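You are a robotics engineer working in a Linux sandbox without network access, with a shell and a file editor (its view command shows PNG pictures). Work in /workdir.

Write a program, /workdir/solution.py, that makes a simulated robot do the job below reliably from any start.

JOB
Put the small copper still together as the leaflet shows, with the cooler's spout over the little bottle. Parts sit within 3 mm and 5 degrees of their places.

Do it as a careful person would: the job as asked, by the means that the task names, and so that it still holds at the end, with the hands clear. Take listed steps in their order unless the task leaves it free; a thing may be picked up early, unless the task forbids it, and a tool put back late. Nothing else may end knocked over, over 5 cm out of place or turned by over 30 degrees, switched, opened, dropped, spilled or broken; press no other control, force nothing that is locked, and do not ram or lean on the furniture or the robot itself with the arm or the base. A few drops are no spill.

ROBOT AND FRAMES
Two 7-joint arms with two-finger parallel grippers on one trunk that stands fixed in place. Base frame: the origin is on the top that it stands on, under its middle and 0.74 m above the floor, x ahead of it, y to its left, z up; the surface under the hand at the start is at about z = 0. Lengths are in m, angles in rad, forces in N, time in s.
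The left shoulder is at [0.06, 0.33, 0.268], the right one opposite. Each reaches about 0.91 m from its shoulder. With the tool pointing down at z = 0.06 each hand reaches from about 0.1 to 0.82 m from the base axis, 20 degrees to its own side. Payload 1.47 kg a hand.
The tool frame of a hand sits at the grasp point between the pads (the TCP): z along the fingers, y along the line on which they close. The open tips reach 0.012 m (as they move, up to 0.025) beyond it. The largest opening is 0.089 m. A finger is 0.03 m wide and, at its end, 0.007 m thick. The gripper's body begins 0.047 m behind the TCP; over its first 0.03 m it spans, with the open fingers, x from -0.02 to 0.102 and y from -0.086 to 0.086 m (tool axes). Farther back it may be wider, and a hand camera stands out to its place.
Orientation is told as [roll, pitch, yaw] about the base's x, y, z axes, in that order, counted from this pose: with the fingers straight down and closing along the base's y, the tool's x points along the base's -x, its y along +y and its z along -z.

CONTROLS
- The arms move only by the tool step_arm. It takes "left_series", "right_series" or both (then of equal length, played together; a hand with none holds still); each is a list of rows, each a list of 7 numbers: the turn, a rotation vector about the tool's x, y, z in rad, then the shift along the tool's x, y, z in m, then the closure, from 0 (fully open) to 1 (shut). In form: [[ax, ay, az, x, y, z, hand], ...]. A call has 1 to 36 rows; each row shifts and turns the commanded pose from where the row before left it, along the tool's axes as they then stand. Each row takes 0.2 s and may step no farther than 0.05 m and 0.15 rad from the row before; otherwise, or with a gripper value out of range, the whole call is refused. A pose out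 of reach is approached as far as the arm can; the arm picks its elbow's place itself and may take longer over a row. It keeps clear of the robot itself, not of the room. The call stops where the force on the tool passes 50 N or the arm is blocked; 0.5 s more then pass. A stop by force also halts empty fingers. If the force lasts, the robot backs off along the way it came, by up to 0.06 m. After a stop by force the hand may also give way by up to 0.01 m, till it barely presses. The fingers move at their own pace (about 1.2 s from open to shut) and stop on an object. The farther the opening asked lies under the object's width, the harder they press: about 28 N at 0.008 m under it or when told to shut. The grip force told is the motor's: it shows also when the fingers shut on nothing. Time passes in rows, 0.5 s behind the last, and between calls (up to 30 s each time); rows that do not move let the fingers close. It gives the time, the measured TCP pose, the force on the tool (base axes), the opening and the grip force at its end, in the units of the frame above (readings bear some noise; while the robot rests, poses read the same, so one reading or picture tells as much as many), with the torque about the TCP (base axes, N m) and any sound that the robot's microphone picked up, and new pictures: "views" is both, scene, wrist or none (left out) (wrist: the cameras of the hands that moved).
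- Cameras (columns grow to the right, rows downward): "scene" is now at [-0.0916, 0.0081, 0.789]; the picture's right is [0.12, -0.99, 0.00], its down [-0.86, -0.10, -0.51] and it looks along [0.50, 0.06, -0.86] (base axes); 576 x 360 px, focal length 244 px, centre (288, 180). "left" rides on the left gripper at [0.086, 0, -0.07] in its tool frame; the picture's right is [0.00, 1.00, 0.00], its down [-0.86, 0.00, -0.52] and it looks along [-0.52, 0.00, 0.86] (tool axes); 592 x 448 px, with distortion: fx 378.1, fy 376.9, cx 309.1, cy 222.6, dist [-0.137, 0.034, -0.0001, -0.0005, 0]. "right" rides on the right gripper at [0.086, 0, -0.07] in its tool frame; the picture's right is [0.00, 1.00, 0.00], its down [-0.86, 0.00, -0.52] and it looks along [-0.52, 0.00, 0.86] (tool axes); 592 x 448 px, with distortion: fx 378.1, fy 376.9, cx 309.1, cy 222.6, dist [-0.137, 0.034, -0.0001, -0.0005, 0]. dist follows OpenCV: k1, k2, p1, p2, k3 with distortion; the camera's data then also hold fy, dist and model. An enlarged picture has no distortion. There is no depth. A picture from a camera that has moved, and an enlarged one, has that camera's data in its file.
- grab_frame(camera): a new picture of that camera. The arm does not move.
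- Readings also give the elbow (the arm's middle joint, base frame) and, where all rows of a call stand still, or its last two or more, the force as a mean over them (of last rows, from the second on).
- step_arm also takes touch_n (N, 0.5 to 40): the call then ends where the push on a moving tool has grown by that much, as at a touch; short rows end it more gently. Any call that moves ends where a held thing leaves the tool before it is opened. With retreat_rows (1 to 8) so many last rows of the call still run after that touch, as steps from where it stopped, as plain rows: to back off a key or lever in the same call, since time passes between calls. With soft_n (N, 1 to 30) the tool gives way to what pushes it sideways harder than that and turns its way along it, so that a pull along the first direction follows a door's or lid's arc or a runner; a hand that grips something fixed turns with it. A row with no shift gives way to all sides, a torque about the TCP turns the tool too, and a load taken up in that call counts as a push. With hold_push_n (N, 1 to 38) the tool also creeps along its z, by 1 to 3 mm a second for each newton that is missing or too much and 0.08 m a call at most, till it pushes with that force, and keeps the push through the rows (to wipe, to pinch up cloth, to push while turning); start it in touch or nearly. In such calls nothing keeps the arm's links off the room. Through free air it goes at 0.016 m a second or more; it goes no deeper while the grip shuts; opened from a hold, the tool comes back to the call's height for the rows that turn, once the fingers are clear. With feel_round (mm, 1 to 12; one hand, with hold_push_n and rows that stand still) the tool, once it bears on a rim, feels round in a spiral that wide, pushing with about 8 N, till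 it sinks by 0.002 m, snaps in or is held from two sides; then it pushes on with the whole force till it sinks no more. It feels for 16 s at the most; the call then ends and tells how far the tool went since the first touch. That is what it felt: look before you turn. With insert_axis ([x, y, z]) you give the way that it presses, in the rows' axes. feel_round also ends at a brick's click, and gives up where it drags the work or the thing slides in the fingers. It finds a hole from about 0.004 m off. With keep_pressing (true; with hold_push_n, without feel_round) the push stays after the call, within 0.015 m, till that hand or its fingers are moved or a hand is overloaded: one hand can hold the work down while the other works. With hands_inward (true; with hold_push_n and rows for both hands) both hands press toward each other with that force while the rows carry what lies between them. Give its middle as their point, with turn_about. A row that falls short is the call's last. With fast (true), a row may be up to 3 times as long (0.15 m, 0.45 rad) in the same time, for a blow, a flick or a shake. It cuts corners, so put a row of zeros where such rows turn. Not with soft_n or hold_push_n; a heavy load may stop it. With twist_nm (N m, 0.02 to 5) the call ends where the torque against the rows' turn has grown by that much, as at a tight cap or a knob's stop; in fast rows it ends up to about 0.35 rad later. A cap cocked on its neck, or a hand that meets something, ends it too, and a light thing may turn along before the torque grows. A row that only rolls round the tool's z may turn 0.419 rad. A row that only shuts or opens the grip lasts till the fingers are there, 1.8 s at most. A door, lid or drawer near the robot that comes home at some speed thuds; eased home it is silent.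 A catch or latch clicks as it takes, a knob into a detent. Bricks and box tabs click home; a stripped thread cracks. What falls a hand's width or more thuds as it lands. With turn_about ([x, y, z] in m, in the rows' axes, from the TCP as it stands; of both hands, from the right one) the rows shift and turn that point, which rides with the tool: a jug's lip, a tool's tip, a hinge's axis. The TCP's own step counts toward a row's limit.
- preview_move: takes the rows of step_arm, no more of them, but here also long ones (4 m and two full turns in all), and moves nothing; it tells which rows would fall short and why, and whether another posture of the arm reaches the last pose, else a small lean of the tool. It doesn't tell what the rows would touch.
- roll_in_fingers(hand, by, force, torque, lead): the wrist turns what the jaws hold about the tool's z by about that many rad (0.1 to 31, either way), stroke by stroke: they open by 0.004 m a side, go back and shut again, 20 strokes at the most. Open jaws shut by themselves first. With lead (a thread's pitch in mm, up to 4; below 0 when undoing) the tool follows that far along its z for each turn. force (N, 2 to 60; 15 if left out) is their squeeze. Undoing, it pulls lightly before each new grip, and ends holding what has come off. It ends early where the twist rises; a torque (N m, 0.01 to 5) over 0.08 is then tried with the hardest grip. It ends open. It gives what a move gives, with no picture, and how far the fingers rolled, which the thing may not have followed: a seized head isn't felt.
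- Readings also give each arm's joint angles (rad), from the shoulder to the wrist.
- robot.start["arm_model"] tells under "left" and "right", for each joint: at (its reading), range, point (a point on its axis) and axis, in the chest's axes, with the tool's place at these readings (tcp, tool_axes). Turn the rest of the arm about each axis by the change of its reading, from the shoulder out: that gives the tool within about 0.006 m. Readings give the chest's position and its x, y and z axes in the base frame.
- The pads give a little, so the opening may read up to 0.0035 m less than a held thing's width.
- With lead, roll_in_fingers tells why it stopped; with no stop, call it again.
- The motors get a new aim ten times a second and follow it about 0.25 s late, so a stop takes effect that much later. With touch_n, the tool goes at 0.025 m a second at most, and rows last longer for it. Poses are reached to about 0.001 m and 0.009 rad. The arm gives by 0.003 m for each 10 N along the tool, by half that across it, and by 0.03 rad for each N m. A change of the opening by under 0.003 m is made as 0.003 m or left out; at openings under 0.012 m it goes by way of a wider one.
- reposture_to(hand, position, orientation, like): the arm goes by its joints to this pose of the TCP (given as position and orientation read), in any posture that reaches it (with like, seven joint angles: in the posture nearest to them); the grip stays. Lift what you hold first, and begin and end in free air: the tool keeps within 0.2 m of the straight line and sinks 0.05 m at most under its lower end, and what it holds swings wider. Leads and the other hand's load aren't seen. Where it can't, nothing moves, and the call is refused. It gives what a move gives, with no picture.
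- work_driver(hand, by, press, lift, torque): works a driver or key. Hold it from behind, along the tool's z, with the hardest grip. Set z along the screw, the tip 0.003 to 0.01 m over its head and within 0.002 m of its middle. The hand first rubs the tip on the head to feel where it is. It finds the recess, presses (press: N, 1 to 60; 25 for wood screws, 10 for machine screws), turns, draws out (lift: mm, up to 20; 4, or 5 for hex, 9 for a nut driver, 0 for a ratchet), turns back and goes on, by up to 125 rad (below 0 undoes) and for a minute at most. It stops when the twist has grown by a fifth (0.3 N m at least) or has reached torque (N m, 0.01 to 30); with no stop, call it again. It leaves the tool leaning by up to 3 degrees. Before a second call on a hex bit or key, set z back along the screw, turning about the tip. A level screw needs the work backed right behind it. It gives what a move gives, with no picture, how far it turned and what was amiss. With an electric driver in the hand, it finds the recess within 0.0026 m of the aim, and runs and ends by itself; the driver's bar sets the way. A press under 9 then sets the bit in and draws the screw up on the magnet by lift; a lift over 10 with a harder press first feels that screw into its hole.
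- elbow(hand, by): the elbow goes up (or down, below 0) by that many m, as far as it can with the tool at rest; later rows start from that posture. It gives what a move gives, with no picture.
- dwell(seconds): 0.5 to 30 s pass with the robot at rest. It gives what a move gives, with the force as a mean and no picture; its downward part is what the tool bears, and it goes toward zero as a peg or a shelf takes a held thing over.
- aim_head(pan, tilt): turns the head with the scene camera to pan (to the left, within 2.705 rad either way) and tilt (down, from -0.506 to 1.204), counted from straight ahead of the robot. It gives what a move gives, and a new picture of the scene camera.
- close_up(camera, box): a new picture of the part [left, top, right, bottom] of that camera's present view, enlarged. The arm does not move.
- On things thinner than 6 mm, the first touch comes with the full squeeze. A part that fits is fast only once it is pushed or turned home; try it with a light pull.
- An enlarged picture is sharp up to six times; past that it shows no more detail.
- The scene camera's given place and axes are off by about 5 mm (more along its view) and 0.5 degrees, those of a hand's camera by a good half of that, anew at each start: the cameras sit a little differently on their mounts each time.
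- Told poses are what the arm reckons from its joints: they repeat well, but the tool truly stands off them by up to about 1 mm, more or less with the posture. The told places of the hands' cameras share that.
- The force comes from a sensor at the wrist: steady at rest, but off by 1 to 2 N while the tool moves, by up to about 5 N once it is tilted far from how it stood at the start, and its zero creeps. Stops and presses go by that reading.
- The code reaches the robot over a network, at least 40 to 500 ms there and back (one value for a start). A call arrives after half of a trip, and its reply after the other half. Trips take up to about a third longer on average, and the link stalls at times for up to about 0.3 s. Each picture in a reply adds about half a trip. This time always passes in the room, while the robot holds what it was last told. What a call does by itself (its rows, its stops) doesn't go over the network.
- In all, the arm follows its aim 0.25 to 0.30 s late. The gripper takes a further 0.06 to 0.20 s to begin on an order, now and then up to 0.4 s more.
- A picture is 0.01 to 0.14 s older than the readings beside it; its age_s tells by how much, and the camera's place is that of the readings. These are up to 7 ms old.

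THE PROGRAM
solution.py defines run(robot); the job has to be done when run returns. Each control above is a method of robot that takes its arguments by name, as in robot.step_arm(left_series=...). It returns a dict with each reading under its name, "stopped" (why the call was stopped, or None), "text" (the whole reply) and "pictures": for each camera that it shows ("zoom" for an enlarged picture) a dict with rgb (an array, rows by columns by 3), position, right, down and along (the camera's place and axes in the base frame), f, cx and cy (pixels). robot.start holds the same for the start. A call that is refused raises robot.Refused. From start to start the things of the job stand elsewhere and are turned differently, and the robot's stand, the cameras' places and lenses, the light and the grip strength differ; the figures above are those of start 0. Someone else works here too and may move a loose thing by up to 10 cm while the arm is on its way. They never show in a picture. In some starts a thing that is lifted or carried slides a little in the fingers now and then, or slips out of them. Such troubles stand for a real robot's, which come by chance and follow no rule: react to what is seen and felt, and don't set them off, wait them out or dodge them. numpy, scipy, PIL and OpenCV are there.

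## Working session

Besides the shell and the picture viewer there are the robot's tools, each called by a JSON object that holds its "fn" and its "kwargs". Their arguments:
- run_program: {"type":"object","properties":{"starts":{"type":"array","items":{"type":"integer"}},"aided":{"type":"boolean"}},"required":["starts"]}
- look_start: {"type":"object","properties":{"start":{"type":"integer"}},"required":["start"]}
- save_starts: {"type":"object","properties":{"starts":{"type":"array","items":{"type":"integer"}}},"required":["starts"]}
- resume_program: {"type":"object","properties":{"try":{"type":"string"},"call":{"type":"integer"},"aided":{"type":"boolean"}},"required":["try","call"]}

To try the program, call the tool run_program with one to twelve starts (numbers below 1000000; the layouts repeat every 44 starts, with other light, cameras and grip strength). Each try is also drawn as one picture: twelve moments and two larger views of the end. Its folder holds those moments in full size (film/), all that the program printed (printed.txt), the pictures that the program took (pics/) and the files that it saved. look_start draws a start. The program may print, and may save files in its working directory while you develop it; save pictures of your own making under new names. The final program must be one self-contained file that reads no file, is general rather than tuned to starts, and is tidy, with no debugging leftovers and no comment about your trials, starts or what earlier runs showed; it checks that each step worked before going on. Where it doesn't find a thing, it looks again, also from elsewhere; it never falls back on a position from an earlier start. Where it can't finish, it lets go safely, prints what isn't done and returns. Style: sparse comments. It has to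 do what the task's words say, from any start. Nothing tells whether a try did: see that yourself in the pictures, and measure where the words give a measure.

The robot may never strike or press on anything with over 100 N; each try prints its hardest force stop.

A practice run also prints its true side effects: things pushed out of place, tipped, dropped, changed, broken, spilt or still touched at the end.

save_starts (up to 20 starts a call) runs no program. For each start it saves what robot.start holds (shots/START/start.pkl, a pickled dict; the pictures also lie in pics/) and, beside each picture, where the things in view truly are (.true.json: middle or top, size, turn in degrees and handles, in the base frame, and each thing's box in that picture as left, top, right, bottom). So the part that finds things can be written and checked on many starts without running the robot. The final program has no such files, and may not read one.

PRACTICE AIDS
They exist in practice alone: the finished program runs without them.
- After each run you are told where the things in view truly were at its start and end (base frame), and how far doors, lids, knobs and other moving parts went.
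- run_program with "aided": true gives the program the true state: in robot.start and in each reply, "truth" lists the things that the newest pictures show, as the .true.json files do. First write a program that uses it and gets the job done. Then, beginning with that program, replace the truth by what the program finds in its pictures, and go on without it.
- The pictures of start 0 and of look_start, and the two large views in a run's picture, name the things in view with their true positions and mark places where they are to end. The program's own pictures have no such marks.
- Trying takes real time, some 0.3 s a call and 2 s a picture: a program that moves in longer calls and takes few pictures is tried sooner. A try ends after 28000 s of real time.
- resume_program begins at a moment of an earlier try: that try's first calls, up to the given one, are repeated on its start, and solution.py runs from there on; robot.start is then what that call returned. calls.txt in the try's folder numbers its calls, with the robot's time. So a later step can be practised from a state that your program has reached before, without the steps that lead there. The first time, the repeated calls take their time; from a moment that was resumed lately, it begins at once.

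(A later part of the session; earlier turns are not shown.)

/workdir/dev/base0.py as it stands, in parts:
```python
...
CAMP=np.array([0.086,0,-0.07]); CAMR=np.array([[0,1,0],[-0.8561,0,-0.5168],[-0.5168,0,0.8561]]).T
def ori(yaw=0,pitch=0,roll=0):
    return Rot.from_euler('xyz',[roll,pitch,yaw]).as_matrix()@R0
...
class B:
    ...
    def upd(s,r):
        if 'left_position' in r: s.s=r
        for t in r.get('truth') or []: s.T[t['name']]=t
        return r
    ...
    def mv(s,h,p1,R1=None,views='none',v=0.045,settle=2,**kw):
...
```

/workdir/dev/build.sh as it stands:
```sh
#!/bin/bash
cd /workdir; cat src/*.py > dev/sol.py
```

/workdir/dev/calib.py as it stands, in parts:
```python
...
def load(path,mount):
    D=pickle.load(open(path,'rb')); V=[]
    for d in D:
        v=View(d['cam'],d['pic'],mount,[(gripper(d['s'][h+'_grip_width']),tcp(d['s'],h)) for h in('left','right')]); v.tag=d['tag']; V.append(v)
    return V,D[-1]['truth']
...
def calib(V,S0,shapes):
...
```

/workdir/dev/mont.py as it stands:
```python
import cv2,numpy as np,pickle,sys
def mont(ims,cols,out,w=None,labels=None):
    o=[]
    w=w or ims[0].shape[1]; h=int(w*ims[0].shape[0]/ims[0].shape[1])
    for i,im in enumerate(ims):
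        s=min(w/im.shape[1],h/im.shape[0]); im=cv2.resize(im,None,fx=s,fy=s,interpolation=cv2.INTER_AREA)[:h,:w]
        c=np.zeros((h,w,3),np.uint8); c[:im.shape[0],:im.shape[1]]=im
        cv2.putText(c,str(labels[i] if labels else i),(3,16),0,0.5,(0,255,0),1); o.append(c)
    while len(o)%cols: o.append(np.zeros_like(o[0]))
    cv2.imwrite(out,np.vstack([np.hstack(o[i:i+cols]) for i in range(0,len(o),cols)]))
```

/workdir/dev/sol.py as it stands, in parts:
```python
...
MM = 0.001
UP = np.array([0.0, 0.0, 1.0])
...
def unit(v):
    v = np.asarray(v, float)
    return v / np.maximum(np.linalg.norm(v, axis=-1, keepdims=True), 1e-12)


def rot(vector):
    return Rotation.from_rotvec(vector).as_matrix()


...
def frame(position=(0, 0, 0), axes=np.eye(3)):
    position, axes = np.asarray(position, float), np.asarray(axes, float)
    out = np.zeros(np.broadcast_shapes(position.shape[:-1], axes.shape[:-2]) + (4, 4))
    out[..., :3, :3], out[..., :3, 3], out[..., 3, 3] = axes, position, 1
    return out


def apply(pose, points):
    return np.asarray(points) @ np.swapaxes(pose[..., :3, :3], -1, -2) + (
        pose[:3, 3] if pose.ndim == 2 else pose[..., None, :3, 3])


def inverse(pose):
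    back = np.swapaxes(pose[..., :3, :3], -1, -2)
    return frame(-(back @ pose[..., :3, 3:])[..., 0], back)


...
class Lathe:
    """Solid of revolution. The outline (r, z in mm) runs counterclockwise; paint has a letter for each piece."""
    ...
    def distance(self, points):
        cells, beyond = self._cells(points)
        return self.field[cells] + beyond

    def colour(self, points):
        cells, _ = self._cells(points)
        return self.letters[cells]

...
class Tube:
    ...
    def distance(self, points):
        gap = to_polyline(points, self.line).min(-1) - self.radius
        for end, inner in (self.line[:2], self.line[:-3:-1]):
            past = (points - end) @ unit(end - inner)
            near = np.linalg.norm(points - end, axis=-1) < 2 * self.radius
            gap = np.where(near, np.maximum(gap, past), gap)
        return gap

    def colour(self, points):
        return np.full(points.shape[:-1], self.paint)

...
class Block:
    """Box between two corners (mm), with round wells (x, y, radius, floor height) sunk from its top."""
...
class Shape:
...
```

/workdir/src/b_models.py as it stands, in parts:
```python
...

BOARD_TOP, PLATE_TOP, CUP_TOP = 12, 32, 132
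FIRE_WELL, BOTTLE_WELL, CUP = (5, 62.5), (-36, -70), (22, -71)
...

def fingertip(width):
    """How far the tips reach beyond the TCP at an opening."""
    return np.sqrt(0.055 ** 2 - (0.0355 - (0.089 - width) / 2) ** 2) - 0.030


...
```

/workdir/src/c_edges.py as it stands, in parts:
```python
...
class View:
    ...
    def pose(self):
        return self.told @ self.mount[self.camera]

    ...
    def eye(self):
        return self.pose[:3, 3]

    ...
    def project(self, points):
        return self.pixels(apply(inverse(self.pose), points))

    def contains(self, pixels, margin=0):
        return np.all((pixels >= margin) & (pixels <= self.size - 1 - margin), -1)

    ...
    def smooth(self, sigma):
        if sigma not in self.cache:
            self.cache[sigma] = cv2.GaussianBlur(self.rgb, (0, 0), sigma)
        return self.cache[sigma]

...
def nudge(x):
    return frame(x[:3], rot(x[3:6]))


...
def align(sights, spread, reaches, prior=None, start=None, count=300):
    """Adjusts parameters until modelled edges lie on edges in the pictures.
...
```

```bash
cd /workdir && python3 - <<'E'
s=open('src/b_models.py').read()
i=s.index('BOARD_TOP, PLATE_TOP'); j=s.index('def fingertip')
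new='''BOARD_TOP, PLATE_TOP = 12, 34
FIRE_WELL, BOTTLE_WELL, CUP = (4.6, 59.9), (-36.3, -70.1), (21.9, -70.1)

# The stand's frame lies on the table under its middle, with x along its short side, from the bottle to the cup.
STAND = Shape(
    Block((-61.8, -114.8, BOARD_TOP), (61.8, 114.8, PLATE_TOP),
          wells=[(*FIRE_WELL, 29.5, 24), (*FIRE_WELL, 18.1, 18), (*BOTTLE_WELL, 14.5, 22)]),
    Lathe([(0, 34), (20, 34), (20, 39), (11.5, 47), (15, 80), (11.5, 104), (18, 112), (18, 119), (31.9, 119),
           (31.9, 131.8), (29.8, 131.8), (28.5, 121), (0, 121)], "wwwwwwwbbbbb", (*CUP, 0)))
BOARD = Shape(Block((-115, -360, 0), (135, 360, BOARD_TOP)))
HOLDER = Shape(Block((69, -331, BOARD_TOP), (102, -171, 42.5)),
               Lathe([(0, 42), (10, 42), (10, 64), (0, 64)], "www", (85, -184, 0)))


def bend(centre, radius, start, end, plane):
    angles = np.radians(np.linspace(start, end, 6))
    return list(np.array(centre) + radius * np.stack([np.cos(angles), np.sin(angles)], -1) @ np.array(plane))


class Part:
    """grips lists the round stretches (radius, from, to) along the part's z that the fingers can hold."""

    def __init__(self, name, grips, *solids):
        self.name, self.grips = name, np.array(grips, float) * MM
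        self.shape, self.body = Shape(*solids), solids[0]
        self.round = len(solids) == 1


XZ = [(1, 0, 0), (0, 0, 1)]
BURNER = Part("burner", [(4.8, 28.5, 36.3), (17.3, 2, 22)], Lathe(
    [(0, 0), (15.5, 0), (17.3, 2), (17.3, 22), (9, 28.3), (4.8, 28.3), (4.8, 36.3), (2.1, 36.3), (1.6, 43.3),
     (0, 43.3)], "bbbbbbbww"))
DRUM = Part("drum", [(28.7, 2, 55)], Lathe(
    [(25.7, 0), (27.2, 0), (28.7, 2), (28.7, 55.3), (26.5, 55.3), (25.7, 53), (25.7, 0)], "kkkkkk"))
BOILER = Part("boiler", [(26.4, 62.5, 84)], Lathe(
    [(0, 0), (23.3, 0), (24.8, 2), (24.8, 6.5), (32.5, 6.5), (41, 16.5), (44.3, 28.5), (46.2, 28.5), (46.2, 33),
     (44.5, 33), (43.5, 44.5), (35, 56), (26.4, 62), (26.4, 84), (24.5, 84), (23.5, 81), (23.5, 62), (0, 62)],
    "ccccccbbbcccccccc"))
COLUMN = Part("column", [(26.4, 11, 52)], Lathe(
    [(0, 0), (21, 0), (22.5, 2), (22.5, 11), (26.4, 11), (26.4, 36), (26.4, 52), (24.5, 52), (23.5, 49),
     (23.5, 38), (20, 38), (0, 38)], "bbbbbcccccv"))
HEAD = Part("head", [(9, 58.5, 74), (28.9, 19, 33)], Lathe(
    [(0, 0), (21, 0), (22.5, 2), (22.5, 11), (26.4, 11), (28.9, 20.5), (28.9, 32), (23, 45.5), (9, 58), (9, 74),
     (7, 74), (5.7, 71), (5.7, 60), (0, 60)], "ccccccccbbbbc"))
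BOTTLE = Part("bottle", [(13.7, 2, 40), (8, 50, 60)], Lathe(
    [(0, 0), (12, 0), (13.7, 2), (13.7, 40), (8, 50), (8, 60), (6, 60), (6, 48), (0, 48)], "uuuuuuuu"))
COOLER = Part("cooler", [(27, 2, 81), (9, 82, 96)], Lathe(
    [(0, 0), (25.3, 0), (27, 2), (27, 81), (9, 81), (9, 96), (7, 96), (5.7, 93), (5.7, 82), (0, 82)], "ccccbbbbc"),
    Tube([(26, 0, 25), *bend((48.3, 0, 13.5), 10, 87, 0, XZ), (58.3, 0, 2)], 2.7, "b"))
# The pipe's z runs along its handle toward the short leg, and its legs point along x.
PIPE = Part("pipe", [(9, -22, 22)], Lathe([(0, -23), (9, -23), (9, 23), (0, 23)], "www"),
            Tube([(89, 0, -66), *bend((22, 0, -44), 22, 270, 180, XZ), *bend((22, 0, 44), 22, 180, 90, XZ),
                  (50, 0, 66)], 4.5, "c"))
PARTS = (BURNER, DRUM, BOILER, COLUMN, HEAD, BOTTLE, COOLER, PIPE)


'''
open('src/b_models.py','w').write(s[:i]+new+s[j:])
E
cat >> src/c_edges.py <<'E'


def fit_pose(shape, pose, views, spread, reaches, others=(), prior=None, pivot=None):
    """Refines a pose from views. spread (3 shifts, 3 turns) is in the axes of pivot, the shape's middle by default."""
    pivot = frame(apply(pose, shape.middle)) if pivot is None else pivot
    spread = np.asarray(spread, float)
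    free = np.diag(spread)[spread > 0] > 0
    within = inverse(pivot) @ pose

    def placed(x):
        return pivot @ nudge(x @ free) @ within

    x, support = align(lambda x: [(view, shape, placed(x), others) for view in views], free @ spread, reaches,
                       None if prior is None else free @ np.asarray(prior, float))
    return placed(x), support
E
dev/build.sh
cat > dev/colours.py <<'E'
import sys; sys.path.insert(0,'dev')
from calib import *
NAMES={'spirit burner':BURNER,'fire drum':DRUM,'copper boiler':BOILER,'brass lavender column':COLUMN,'copper onion head':HEAD,'little bottle':BOTTLE,'copper cooler':COOLER}
def true_pose(part,t):
    R=rot(UP*np.radians(t['yaw']-90)) if part is COOLER else np.eye(3)
    return frame(np.array(t['centre'])-R@part.shape.middle,R)
def render(v,shape,pose):
    c=apply(pose,shape.middle); u=v.project(c); k=int(shape.radius*v.f/np.linalg.norm(c-v.eye)*1.2)
    g=np.stack(np.meshgrid(np.arange(-k,k+1)+int(u[0]),np.arange(-k,k+1)+int(u[1])),-1).reshape(-1,2); g=g[v.contains(g)]
    if not len(g): return g,np.array([],str),np.zeros((0,3))
    d=unit(np.c_[(g-v.centre)/v.f,np.ones(len(g))]@v.pose[:3,:3].T@pose[:3,:3]); e=apply(inverse(pose),v.eye)
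    t=np.full(len(g),np.linalg.norm(c-v.eye)-shape.radius)
    for i in range(40): t+=np.clip(shape.distance(e+t[:,None]*d),0,.01)*.9
    p=e+t[:,None]*d; hit=shape.distance(p)<.5*MM
    D=np.array([s.distance(p) for s in shape.solids]); C=np.array([s.colour(p) for s in shape.solids])[D.argmin(0),np.arange(len(p))]
    return g[hit],C[hit],apply(pose,p[hit])
if __name__=='__main__':
  ims=[];plots=[]
  for st in (0,19,34):
    mount={c:np.eye(4) for c in('left','right','scene')}
    V,T=load(f'runs/009_start{st}/data.pkl',mount)
    P,x,s=calib(V,frame(np.array(T['still stand']['centre'])*[1,1,0]),[STAND,BOARD])
    for v in (V[1],V[8],V[15]):
        g=np.stack(np.meshgrid(np.arange(-.1,.13,.01),np.arange(-.35,.35,.01),[.012]),-1).reshape(-1,3); u=v.project(apply(P,g)); u=u[v.contains(u)].astype(int)
        ref=np.median(v.rgb[u[:,1],u[:,0]],0); print(st,v.camera,ref,np.median(v.rgb.reshape(-1,3),0))
        L=np.log((v.smooth(.7)+8)/(ref+8))
        a=L[...,0]-L[...,1]; b=L[...,2]-L[...,1]; c=L[...,0]
        ims+=[np.clip(np.dstack([128+b*130,128+c*80,128+a*250]),0,255).astype(np.uint8)]
  mont(ims,3,'/tmp/a.png',520)
E
python3 dev/colours.py
```

```text
0 scene [148. 116.  84.] [141. 106.  74.]
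0 left [146. 108.  75.] [136.  98.  69.]
0 right [160. 121.  84.] [149. 110.  78.]
19 scene [123.  85.  50.] [118.  79.  45.]
19 left [103.  70.  41.] [98. 66. 40.]
19 right [115.  82.  50.] [108.  76.  48.]
34 scene [138. 106.  77.] [131.  96.  66.]
34 left [145. 114.  83.] [133. 102.  76.]
34 right [142. 105.  75.] [129.  96.  68.]
```

View /tmp/a.png

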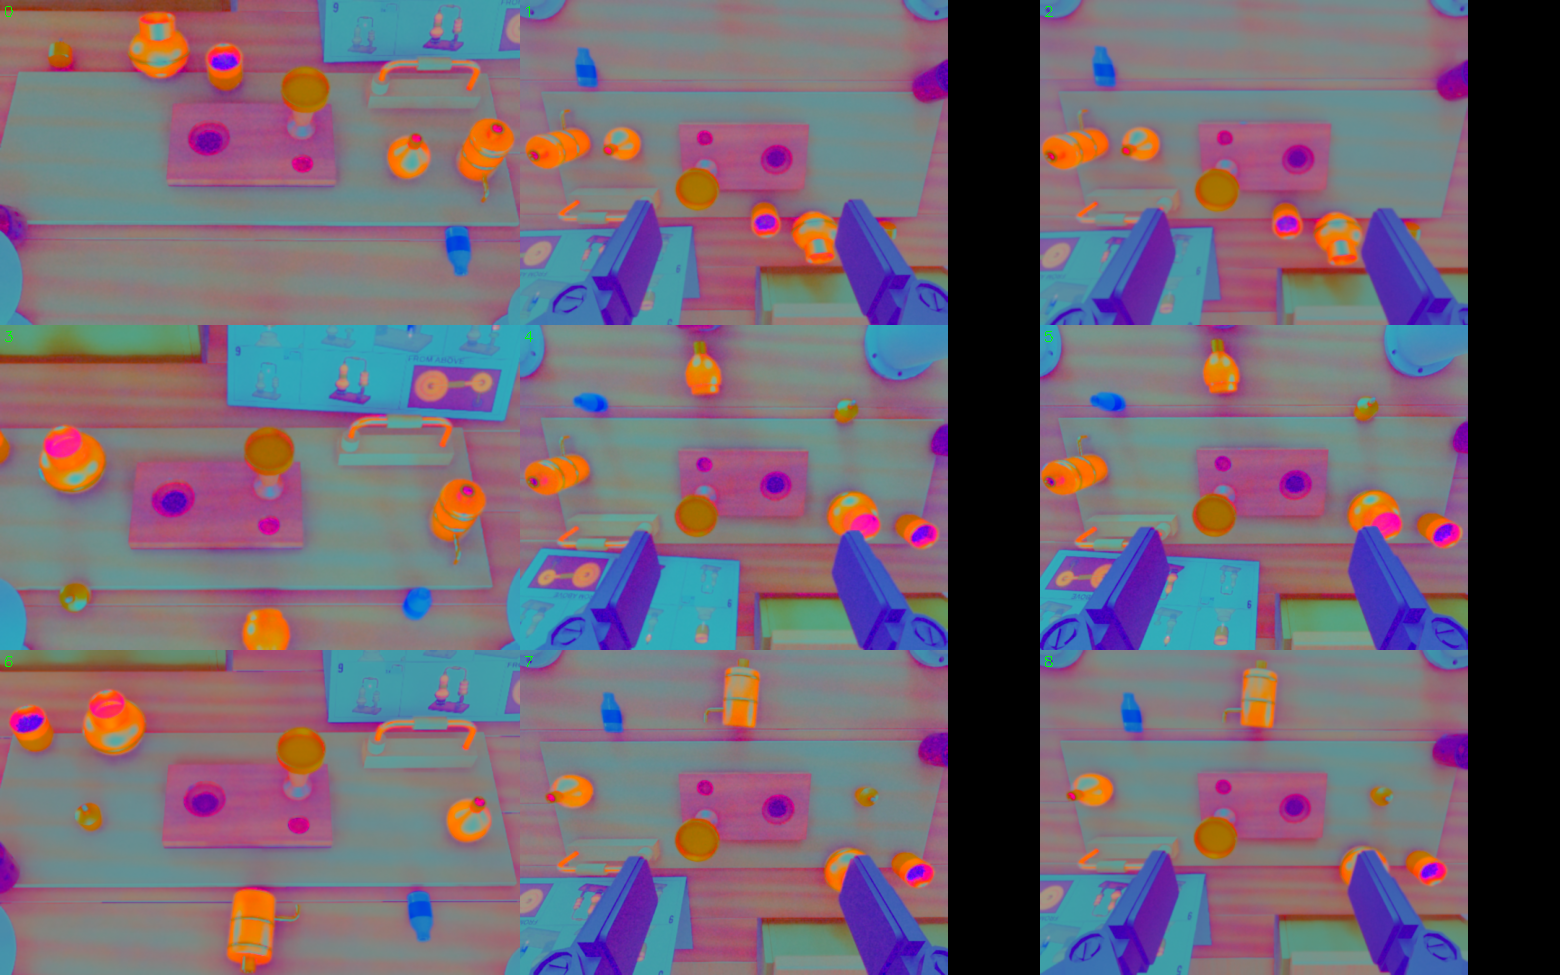

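```bash
cd /workdir && cat dev/base0.py - > solution.py <<'E'
import time,io,contextlib
def run(robot):
    with contextlib.redirect_stdout(open('log.txt','w')): work(robot)
def work(robot):
    b=B(robot); out=[]
    def shot(cam,box,tag):
        r=b.upd(robot.close_up(camera=cam,box=[int(x) for x in box]))
        out.append(dict(cam=cam,tag=tag,pic=r['pictures']['zoom'],s={k:v for k,v in b.s.items() if k not in('pictures','truth','text')},truth=dict(b.T)))
    def turn(h,p,yaw,pitch=0):
        b.mv(h,p,ori(yaw,pitch),settle=0)
    turn('left',[0.28,0.55,0.40],1.5); turn('right',[0.28,-0.55,0.40],-1.5)
    r=b.upd(robot.aim_head(pan=0.0,tilt=1.05))
    f=r['pictures']['scene']['f']/244
    shot('scene',[288-160*f,180-100*f,288+160*f,180+100*f],'tile')
    shot('scene',[288-110*f,180-65*f,288+90*f,180+60*f],'tile')
    S=np.array(b.T['still stand']['centre']); S[2]=0.05
    for h,sg in (('left',1),('right',-1)):
        def look(t,d,yaw,pitch,tag,zoom=None,wide=True):
            R=ori(yaw,pitch); c=np.array(t)-d*(R@CAMR[:,2]); b.mv(h,c-R@CAMP,R,settle=1)
            if wide: shot(h,[0,0,592,448],tag)
            if zoom:
                k=378*zoom/d; shot(h,[309-k*1.32,222-k,309+k*1.32,222+k],tag+'z')
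        look([0.3,0.3*sg+0.05,0],0.52,1.57*sg,0.25,'survey')
        look(S,0.42,3.0*sg,0.25,'cal',0.13)
        look(S,0.42,1.57*sg,0.25,'cal',0.13)
        look(S,0.42,0.0,0.25,'cal',0.13)
        for n in (['spirit burner','fire drum','copper boiler','brass lavender column'] if sg>0 else ['copper onion head','little bottle','copper cooler','swan neck pipe']):
            c=np.array(b.T[n]['centre']); az=np.arctan2(c[1]-0.33*sg,c[0]-0.06); rad=max(b.T[n]['size'])*0.75
            if np.hypot(c[1]-0.33*sg,c[0]-0.06)<0.2: continue
            look(c,0.27,az+1.2*sg,0.0,'part:'+n+':',rad,False)
            look(c,0.27,az+2.6*sg,0.1,'part:'+n+':',rad,False)
        turn(h,[0.28,0.55*sg,0.40],1.5*sg)
    pickle.dump(out,open('data.pkl','wb'))
E
```

```text
(no output)
```

{"fn": "run_program", "kwargs": {"starts": [1,8,14,21,25,38], "aided": true}}

```text
start 1: the program ran to its end; ended at 87 s after 53 calls; force stops 0; side effects: none; picture: runs/010_start1/film.png
truly, at the start (base frame, m): spirit burner middle [0.267, 0.168, 0.034], turned 146.0 degrees; fire drum middle [0.27, 0.266, 0.04], turned -84.0 degrees; copper boiler middle [0.477, 0.077, 0.054], turned 91.0 degrees; brass lavender column middle [0.48, 0.26, 0.038], turned 145.0 degrees; copper onion head middle [0.152, -0.208, 0.024], turned 64.0 degrees; little bottle middle [0.2, -0.294, 0.014], turned 88.0 degrees; copper cooler middle [0.346, -0.332, 0.06], turned 40.0 degrees; swan neck pipe middle [0.44, -0.285, 0.061], turned -90.0 degrees; still stand middle [0.355, -0.035, 0.072], turned -90.0 degrees; still board middle [0.365, -0.035, 0.032], turned -90.0 degrees; still leaflet middle [0.63, -0.307, 0.133], turned -88.0 degrees
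truly, at the end (base frame, m): spirit burner middle [0.267, 0.168, 0.034], turned 146.0 degrees; fire drum middle [0.27, 0.266, 0.04], turned -84.0 degrees; copper boiler middle [0.477, 0.077, 0.054], turned 91.0 degrees; brass lavender column middle [0.48, 0.26, 0.038], turned 145.0 degrees; copper onion head middle [0.152, -0.208, 0.024], turned 64.0 degrees; little bottle middle [0.2, -0.294, 0.014], turned 88.0 degrees; copper cooler middle [0.346, -0.332, 0.06], turned 40.0 degrees; swan neck pipe middle [0.44, -0.285, 0.061], turned -90.0 degrees
truly, parts that move: egg timer dial turns from 0 (shut) to 300 (open) degrees: 0 at the start, 0 to 0 on the way, 0 at the end; fruit cabinet fifth third drawer slides from 0 (shut) to 296 (open) mm: 0 at the start, 0 to 0 on the way, 0 at the end

start 8: the program ran to its end; ended at 84 s after 53 calls; force stops 0; side effects: none; picture: runs/010_start8/film.png
truly, at the start (base frame, m): spirit burner middle [0.251, -0.105, 0.034], turned -169.0 degrees; fire drum middle [0.16, 0.376, 0.028], turned 84.0 degrees; copper boiler middle [0.354, 0.283, 0.054], turned 100.0 degrees; brass lavender column middle [0.327, 0.384, 0.038], turned -115.0 degrees; copper onion head middle [0.431, 0.102, 0.049], turned -121.0 degrees; little bottle middle [0.168, -0.177, 0.03], turned -109.0 degrees; copper cooler middle [0.263, -0.25, 0.06], turned -90.0 degrees; swan neck pipe middle [0.39, -0.185, 0.061], turned -90.0 degrees; still leaflet middle [0.576, -0.201, 0.133], turned -89.0 degrees; still stand middle [0.305, 0.065, 0.072], turned -90.0 degrees; still board middle [0.315, 0.065, 0.032], turned -90.0 degrees
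truly, at the end (base frame, m): spirit burner middle [0.251, -0.105, 0.034], turned -169.0 degrees; copper boiler middle [0.354, 0.283, 0.054], turned 100.0 degrees; brass lavender column middle [0.327, 0.384, 0.038], turned -115.0 degrees; copper onion head middle [0.431, 0.102, 0.049], turned -121.0 degrees; little bottle middle [0.168, -0.177, 0.03], turned -109.0 degrees; copper cooler middle [0.263, -0.25, 0.06], turned -90.0 degrees; swan neck pipe middle [0.39, -0.185, 0.061], turned -90.0 degrees
truly, parts that move: egg timer dial turns from 0 (shut) to 300 (open) degrees: 0 at the start, 0 to 0 on the way, 0 at the end

start 14: the program ran to its end; ended at 81 s after 49 calls; force stops 0; side effects: none; picture: runs/010_start14/film.png
truly, at the start (base frame, m): spirit burner middle [0.25, 0.275, 0.034], turned 44.0 degrees; fire drum middle [0.179, 0.419, 0.034], turned -20.0 degrees; copper boiler middle [0.463, 0.206, 0.048], turned -10.0 degrees; brass lavender column middle [0.348, 0.378, 0.038], turned -23.0 degrees; copper onion head middle [0.428, 0.105, 0.049], turned 76.0 degrees; little bottle middle [0.171, -0.222, 0.03], turned -55.0 degrees; copper cooler middle [0.263, -0.25, 0.06], turned -90.0 degrees; swan neck pipe middle [0.39, -0.185, 0.061], turned -90.0 degrees; still stand middle [0.305, 0.065, 0.072], turned -90.0 degrees; still board middle [0.315, 0.065, 0.032], turned -90.0 degrees; still leaflet middle [0.578, -0.259, 0.133], turned -89.0 degrees; egg timer dial middle [0.85, 0.288, 0.184], turned to 0.0 degrees (shut 0.0, open 300.0)
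truly, at the end (base frame, m): spirit burner middle [0.25, 0.275, 0.034], turned 44.0 degrees; fire drum middle [0.179, 0.419, 0.034], turned -20.0 degrees; copper boiler middle [0.463, 0.206, 0.048], turned -10.0 degrees; brass lavender column middle [0.348, 0.378, 0.038], turned -23.0 degrees; copper onion head middle [0.428, 0.105, 0.049], turned 76.0 degrees; little bottle middle [0.171, -0.222, 0.03], turned -55.0 degrees; copper cooler middle [0.263, -0.25, 0.06], turned -90.0 degrees; swan neck pipe middle [0.39, -0.185, 0.061], turned -90.0 degrees
truly, parts that move: egg timer dial turns from 0 (shut) to 300 (open) degrees: 0 at the start, 0 to 0 on the way, 0 at the end; fruit cabinet fifth third drawer slides from 0 (shut) to 296 (open) mm: 0 at the start, 0 to 0 on the way, 0 at the end

start 21: the program ran to its end; ended at 76 s after 53 calls; force stops 0; side effects: none; picture: runs/010_start21/film.png
truly, at the start (base frame, m): spirit burner middle [0.254, 0.122, 0.034], turned -42.0 degrees; fire drum middle [0.225, 0.316, 0.036], turned -48.0 degrees; copper boiler middle [0.445, 0.229, 0.054], turned -134.0 degrees; brass lavender column middle [0.467, 0.348, 0.038], turned 155.0 degrees; copper onion head middle [0.167, -0.083, 0.028], turned 90.0 degrees; little bottle middle [0.186, -0.206, 0.014], turned 90.0 degrees; copper cooler middle [0.313, -0.3, 0.06], turned -90.0 degrees; swan neck pipe middle [0.44, -0.235, 0.061], turned -90.0 degrees; still leaflet middle [0.607, -0.256, 0.133], turned -91.0 degrees; still stand middle [0.355, 0.015, 0.072], turned -90.0 degrees; still board middle [0.365, 0.015, 0.032], turned -90.0 degrees
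truly, at the end (base frame, m): spirit burner middle [0.254, 0.122, 0.034], turned -42.0 degrees; fire drum middle [0.225, 0.316, 0.036], turned -48.0 degrees; copper boiler middle [0.445, 0.229, 0.054], turned -134.0 degrees; brass lavender column middle [0.467, 0.348, 0.038], turned 155.0 degrees; copper onion head middle [0.167, -0.083, 0.028], turned 90.0 degrees; little bottle middle [0.186, -0.206, 0.014], turned 90.0 degrees; copper cooler middle [0.313, -0.3, 0.06], turned -90.0 degrees; swan neck pipe middle [0.44, -0.235, 0.061], turned -90.0 degrees
truly, parts that move: egg timer dial turns from 0 (shut) to 300 (open) degrees: 0 at the start, 0 to 0 on the way, 0 at the end; fruit cabinet fifth third drawer slides from 0 (shut) to 296 (open) mm: 0 at the start, 0 to 0 on the way, 0 at the end

start 25: the program ran to its end; ended at 88 s after 57 calls; force stops 0; side effects: none; picture: runs/010_start25/film.png
truly, at the start (base frame, m): spirit burner middle [0.334, 0.297, 0.034], turned 8.0 degrees; fire drum middle [0.199, 0.322, 0.028], turned 108.0 degrees; copper boiler middle [0.42, 0.255, 0.054], turned -90.0 degrees; brass lavender column middle [0.549, 0.382, 0.026], turned -99.0 degrees; copper onion head middle [0.292, -0.104, 0.049], turned -93.0 degrees; little bottle middle [0.225, -0.14, 0.03], turned -105.0 degrees; copper cooler middle [0.313, -0.25, 0.06], turned -90.0 degrees; swan neck pipe middle [0.44, -0.185, 0.061], turned -90.0 degrees; still stand middle [0.355, 0.065, 0.072], turned -90.0 degrees; still board middle [0.365, 0.065, 0.032], turned -90.0 degrees; still leaflet middle [0.633, -0.196, 0.133], turned -89.0 degrees
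truly, at the end (base frame, m): spirit burner middle [0.334, 0.297, 0.034], turned 8.0 degrees; fire drum middle [0.199, 0.322, 0.028], turned 108.0 degrees; copper boiler middle [0.42, 0.255, 0.054], turned -90.0 degrees; brass lavender column middle [0.549, 0.382, 0.026], turned -99.0 degrees; copper onion head middle [0.292, -0.104, 0.049], turned -93.0 degrees; little bottle middle [0.225, -0.14, 0.03], turned -105.0 degrees; copper cooler middle [0.313, -0.25, 0.06], turned -90.0 degrees; swan neck pipe middle [0.44, -0.185, 0.061], turned -90.0 degrees
truly, parts that move: fruit cabinet fifth third drawer slides from 0 (shut) to 296 (open) mm: 0 at the start, 0 to 0 on the way, 0 at the end; egg timer dial turns from 0 (shut) to 300 (open) degrees: 0 at the start, 0 to 0 on the way, 0 at the end

start 38: the program ran to its end; ended at 86 s after 49 calls; force stops 0; side effects: none; picture: runs/010_start38/film.png
truly, at the start (base frame, m): spirit burner middle [0.458, 0.211, 0.026], turned -166.0 degrees; fire drum middle [0.201, 0.392, 0.034], turned -80.0 degrees; copper boiler middle [0.245, 0.202, 0.054], turned -156.0 degrees; brass lavender column middle [0.349, 0.349, 0.038], turned -104.0 degrees; copper onion head middle [0.255, -0.155, 0.049], turned -90.0 degrees; little bottle middle [0.156, -0.263, 0.014], turned 90.0 degrees; copper cooler middle [0.124, -0.142, 0.024], turned -86.0 degrees; swan neck pipe middle [0.39, -0.235, 0.061], turned -90.0 degrees; still stand middle [0.305, 0.015, 0.072], turned -90.0 degrees; still board middle [0.315, 0.015, 0.032], turned -90.0 degrees; still leaflet middle [0.575, -0.265, 0.133], turned -87.0 degrees
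truly, at the end (base frame, m): spirit burner middle [0.458, 0.211, 0.026], turned -166.0 degrees; fire drum middle [0.201, 0.392, 0.034], turned -80.0 degrees; copper boiler middle [0.245, 0.202, 0.054], turned -156.0 degrees; brass lavender column middle [0.349, 0.349, 0.038], turned -104.0 degrees; copper onion head middle [0.255, -0.155, 0.049], turned -90.0 degrees; little bottle middle [0.156, -0.263, 0.014], turned 90.0 degrees; copper cooler middle [0.124, -0.142, 0.024], turned -86.0 degrees; swan neck pipe middle [0.39, -0.235, 0.061], turned -90.0 degrees
truly, parts that move: egg timer dial turns from 0 (shut) to 300 (open) degrees: 0 at the start, 0 to 0 on the way, 0 at the end; fruit cabinet fifth third drawer slides from 0 (shut) to 296 (open) mm: 0 at the start, 0 to 0 on the way, 0 at the end
```

```bash
cd /workdir; ls -d runs/010*
```

```text
runs/010_start1
runs/010_start14
runs/010_start21
runs/010_start25
runs/010_start38
runs/010_start8
```

```bash
cd /workdir && ls && ls src dev runs && cat dev/build.sh && wc -l src/* dev/*.py
```

```text
dev
pics
runs
shots
solution.py
src
start0
tab.py
dev:
base0.py
build.sh
calib.py
colours.py
meas.py
mont.py
refine.py
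sol.py

runs:
002_start1
004_start0
005_start0
006_start35
007_start35
008_start35
009_start0
009_start19
009_start34
010_start1
010_start14
010_start21
010_start25
010_start38
010_start8

src:
a_geometry.py
b_models.py
c_edges.py
#!/bin/bash
cd /workdir; cat src/*.py > dev/sol.py
  249 src/a_geometry.py
   75 src/b_models.py
  163 src/c_edges.py
   55 dev/base0.py
   39 dev/calib.py
   29 dev/colours.py
   21 dev/meas.py
   10 dev/mont.py
   57 dev/refine.py
  487 dev/sol.py
 1185 total
```

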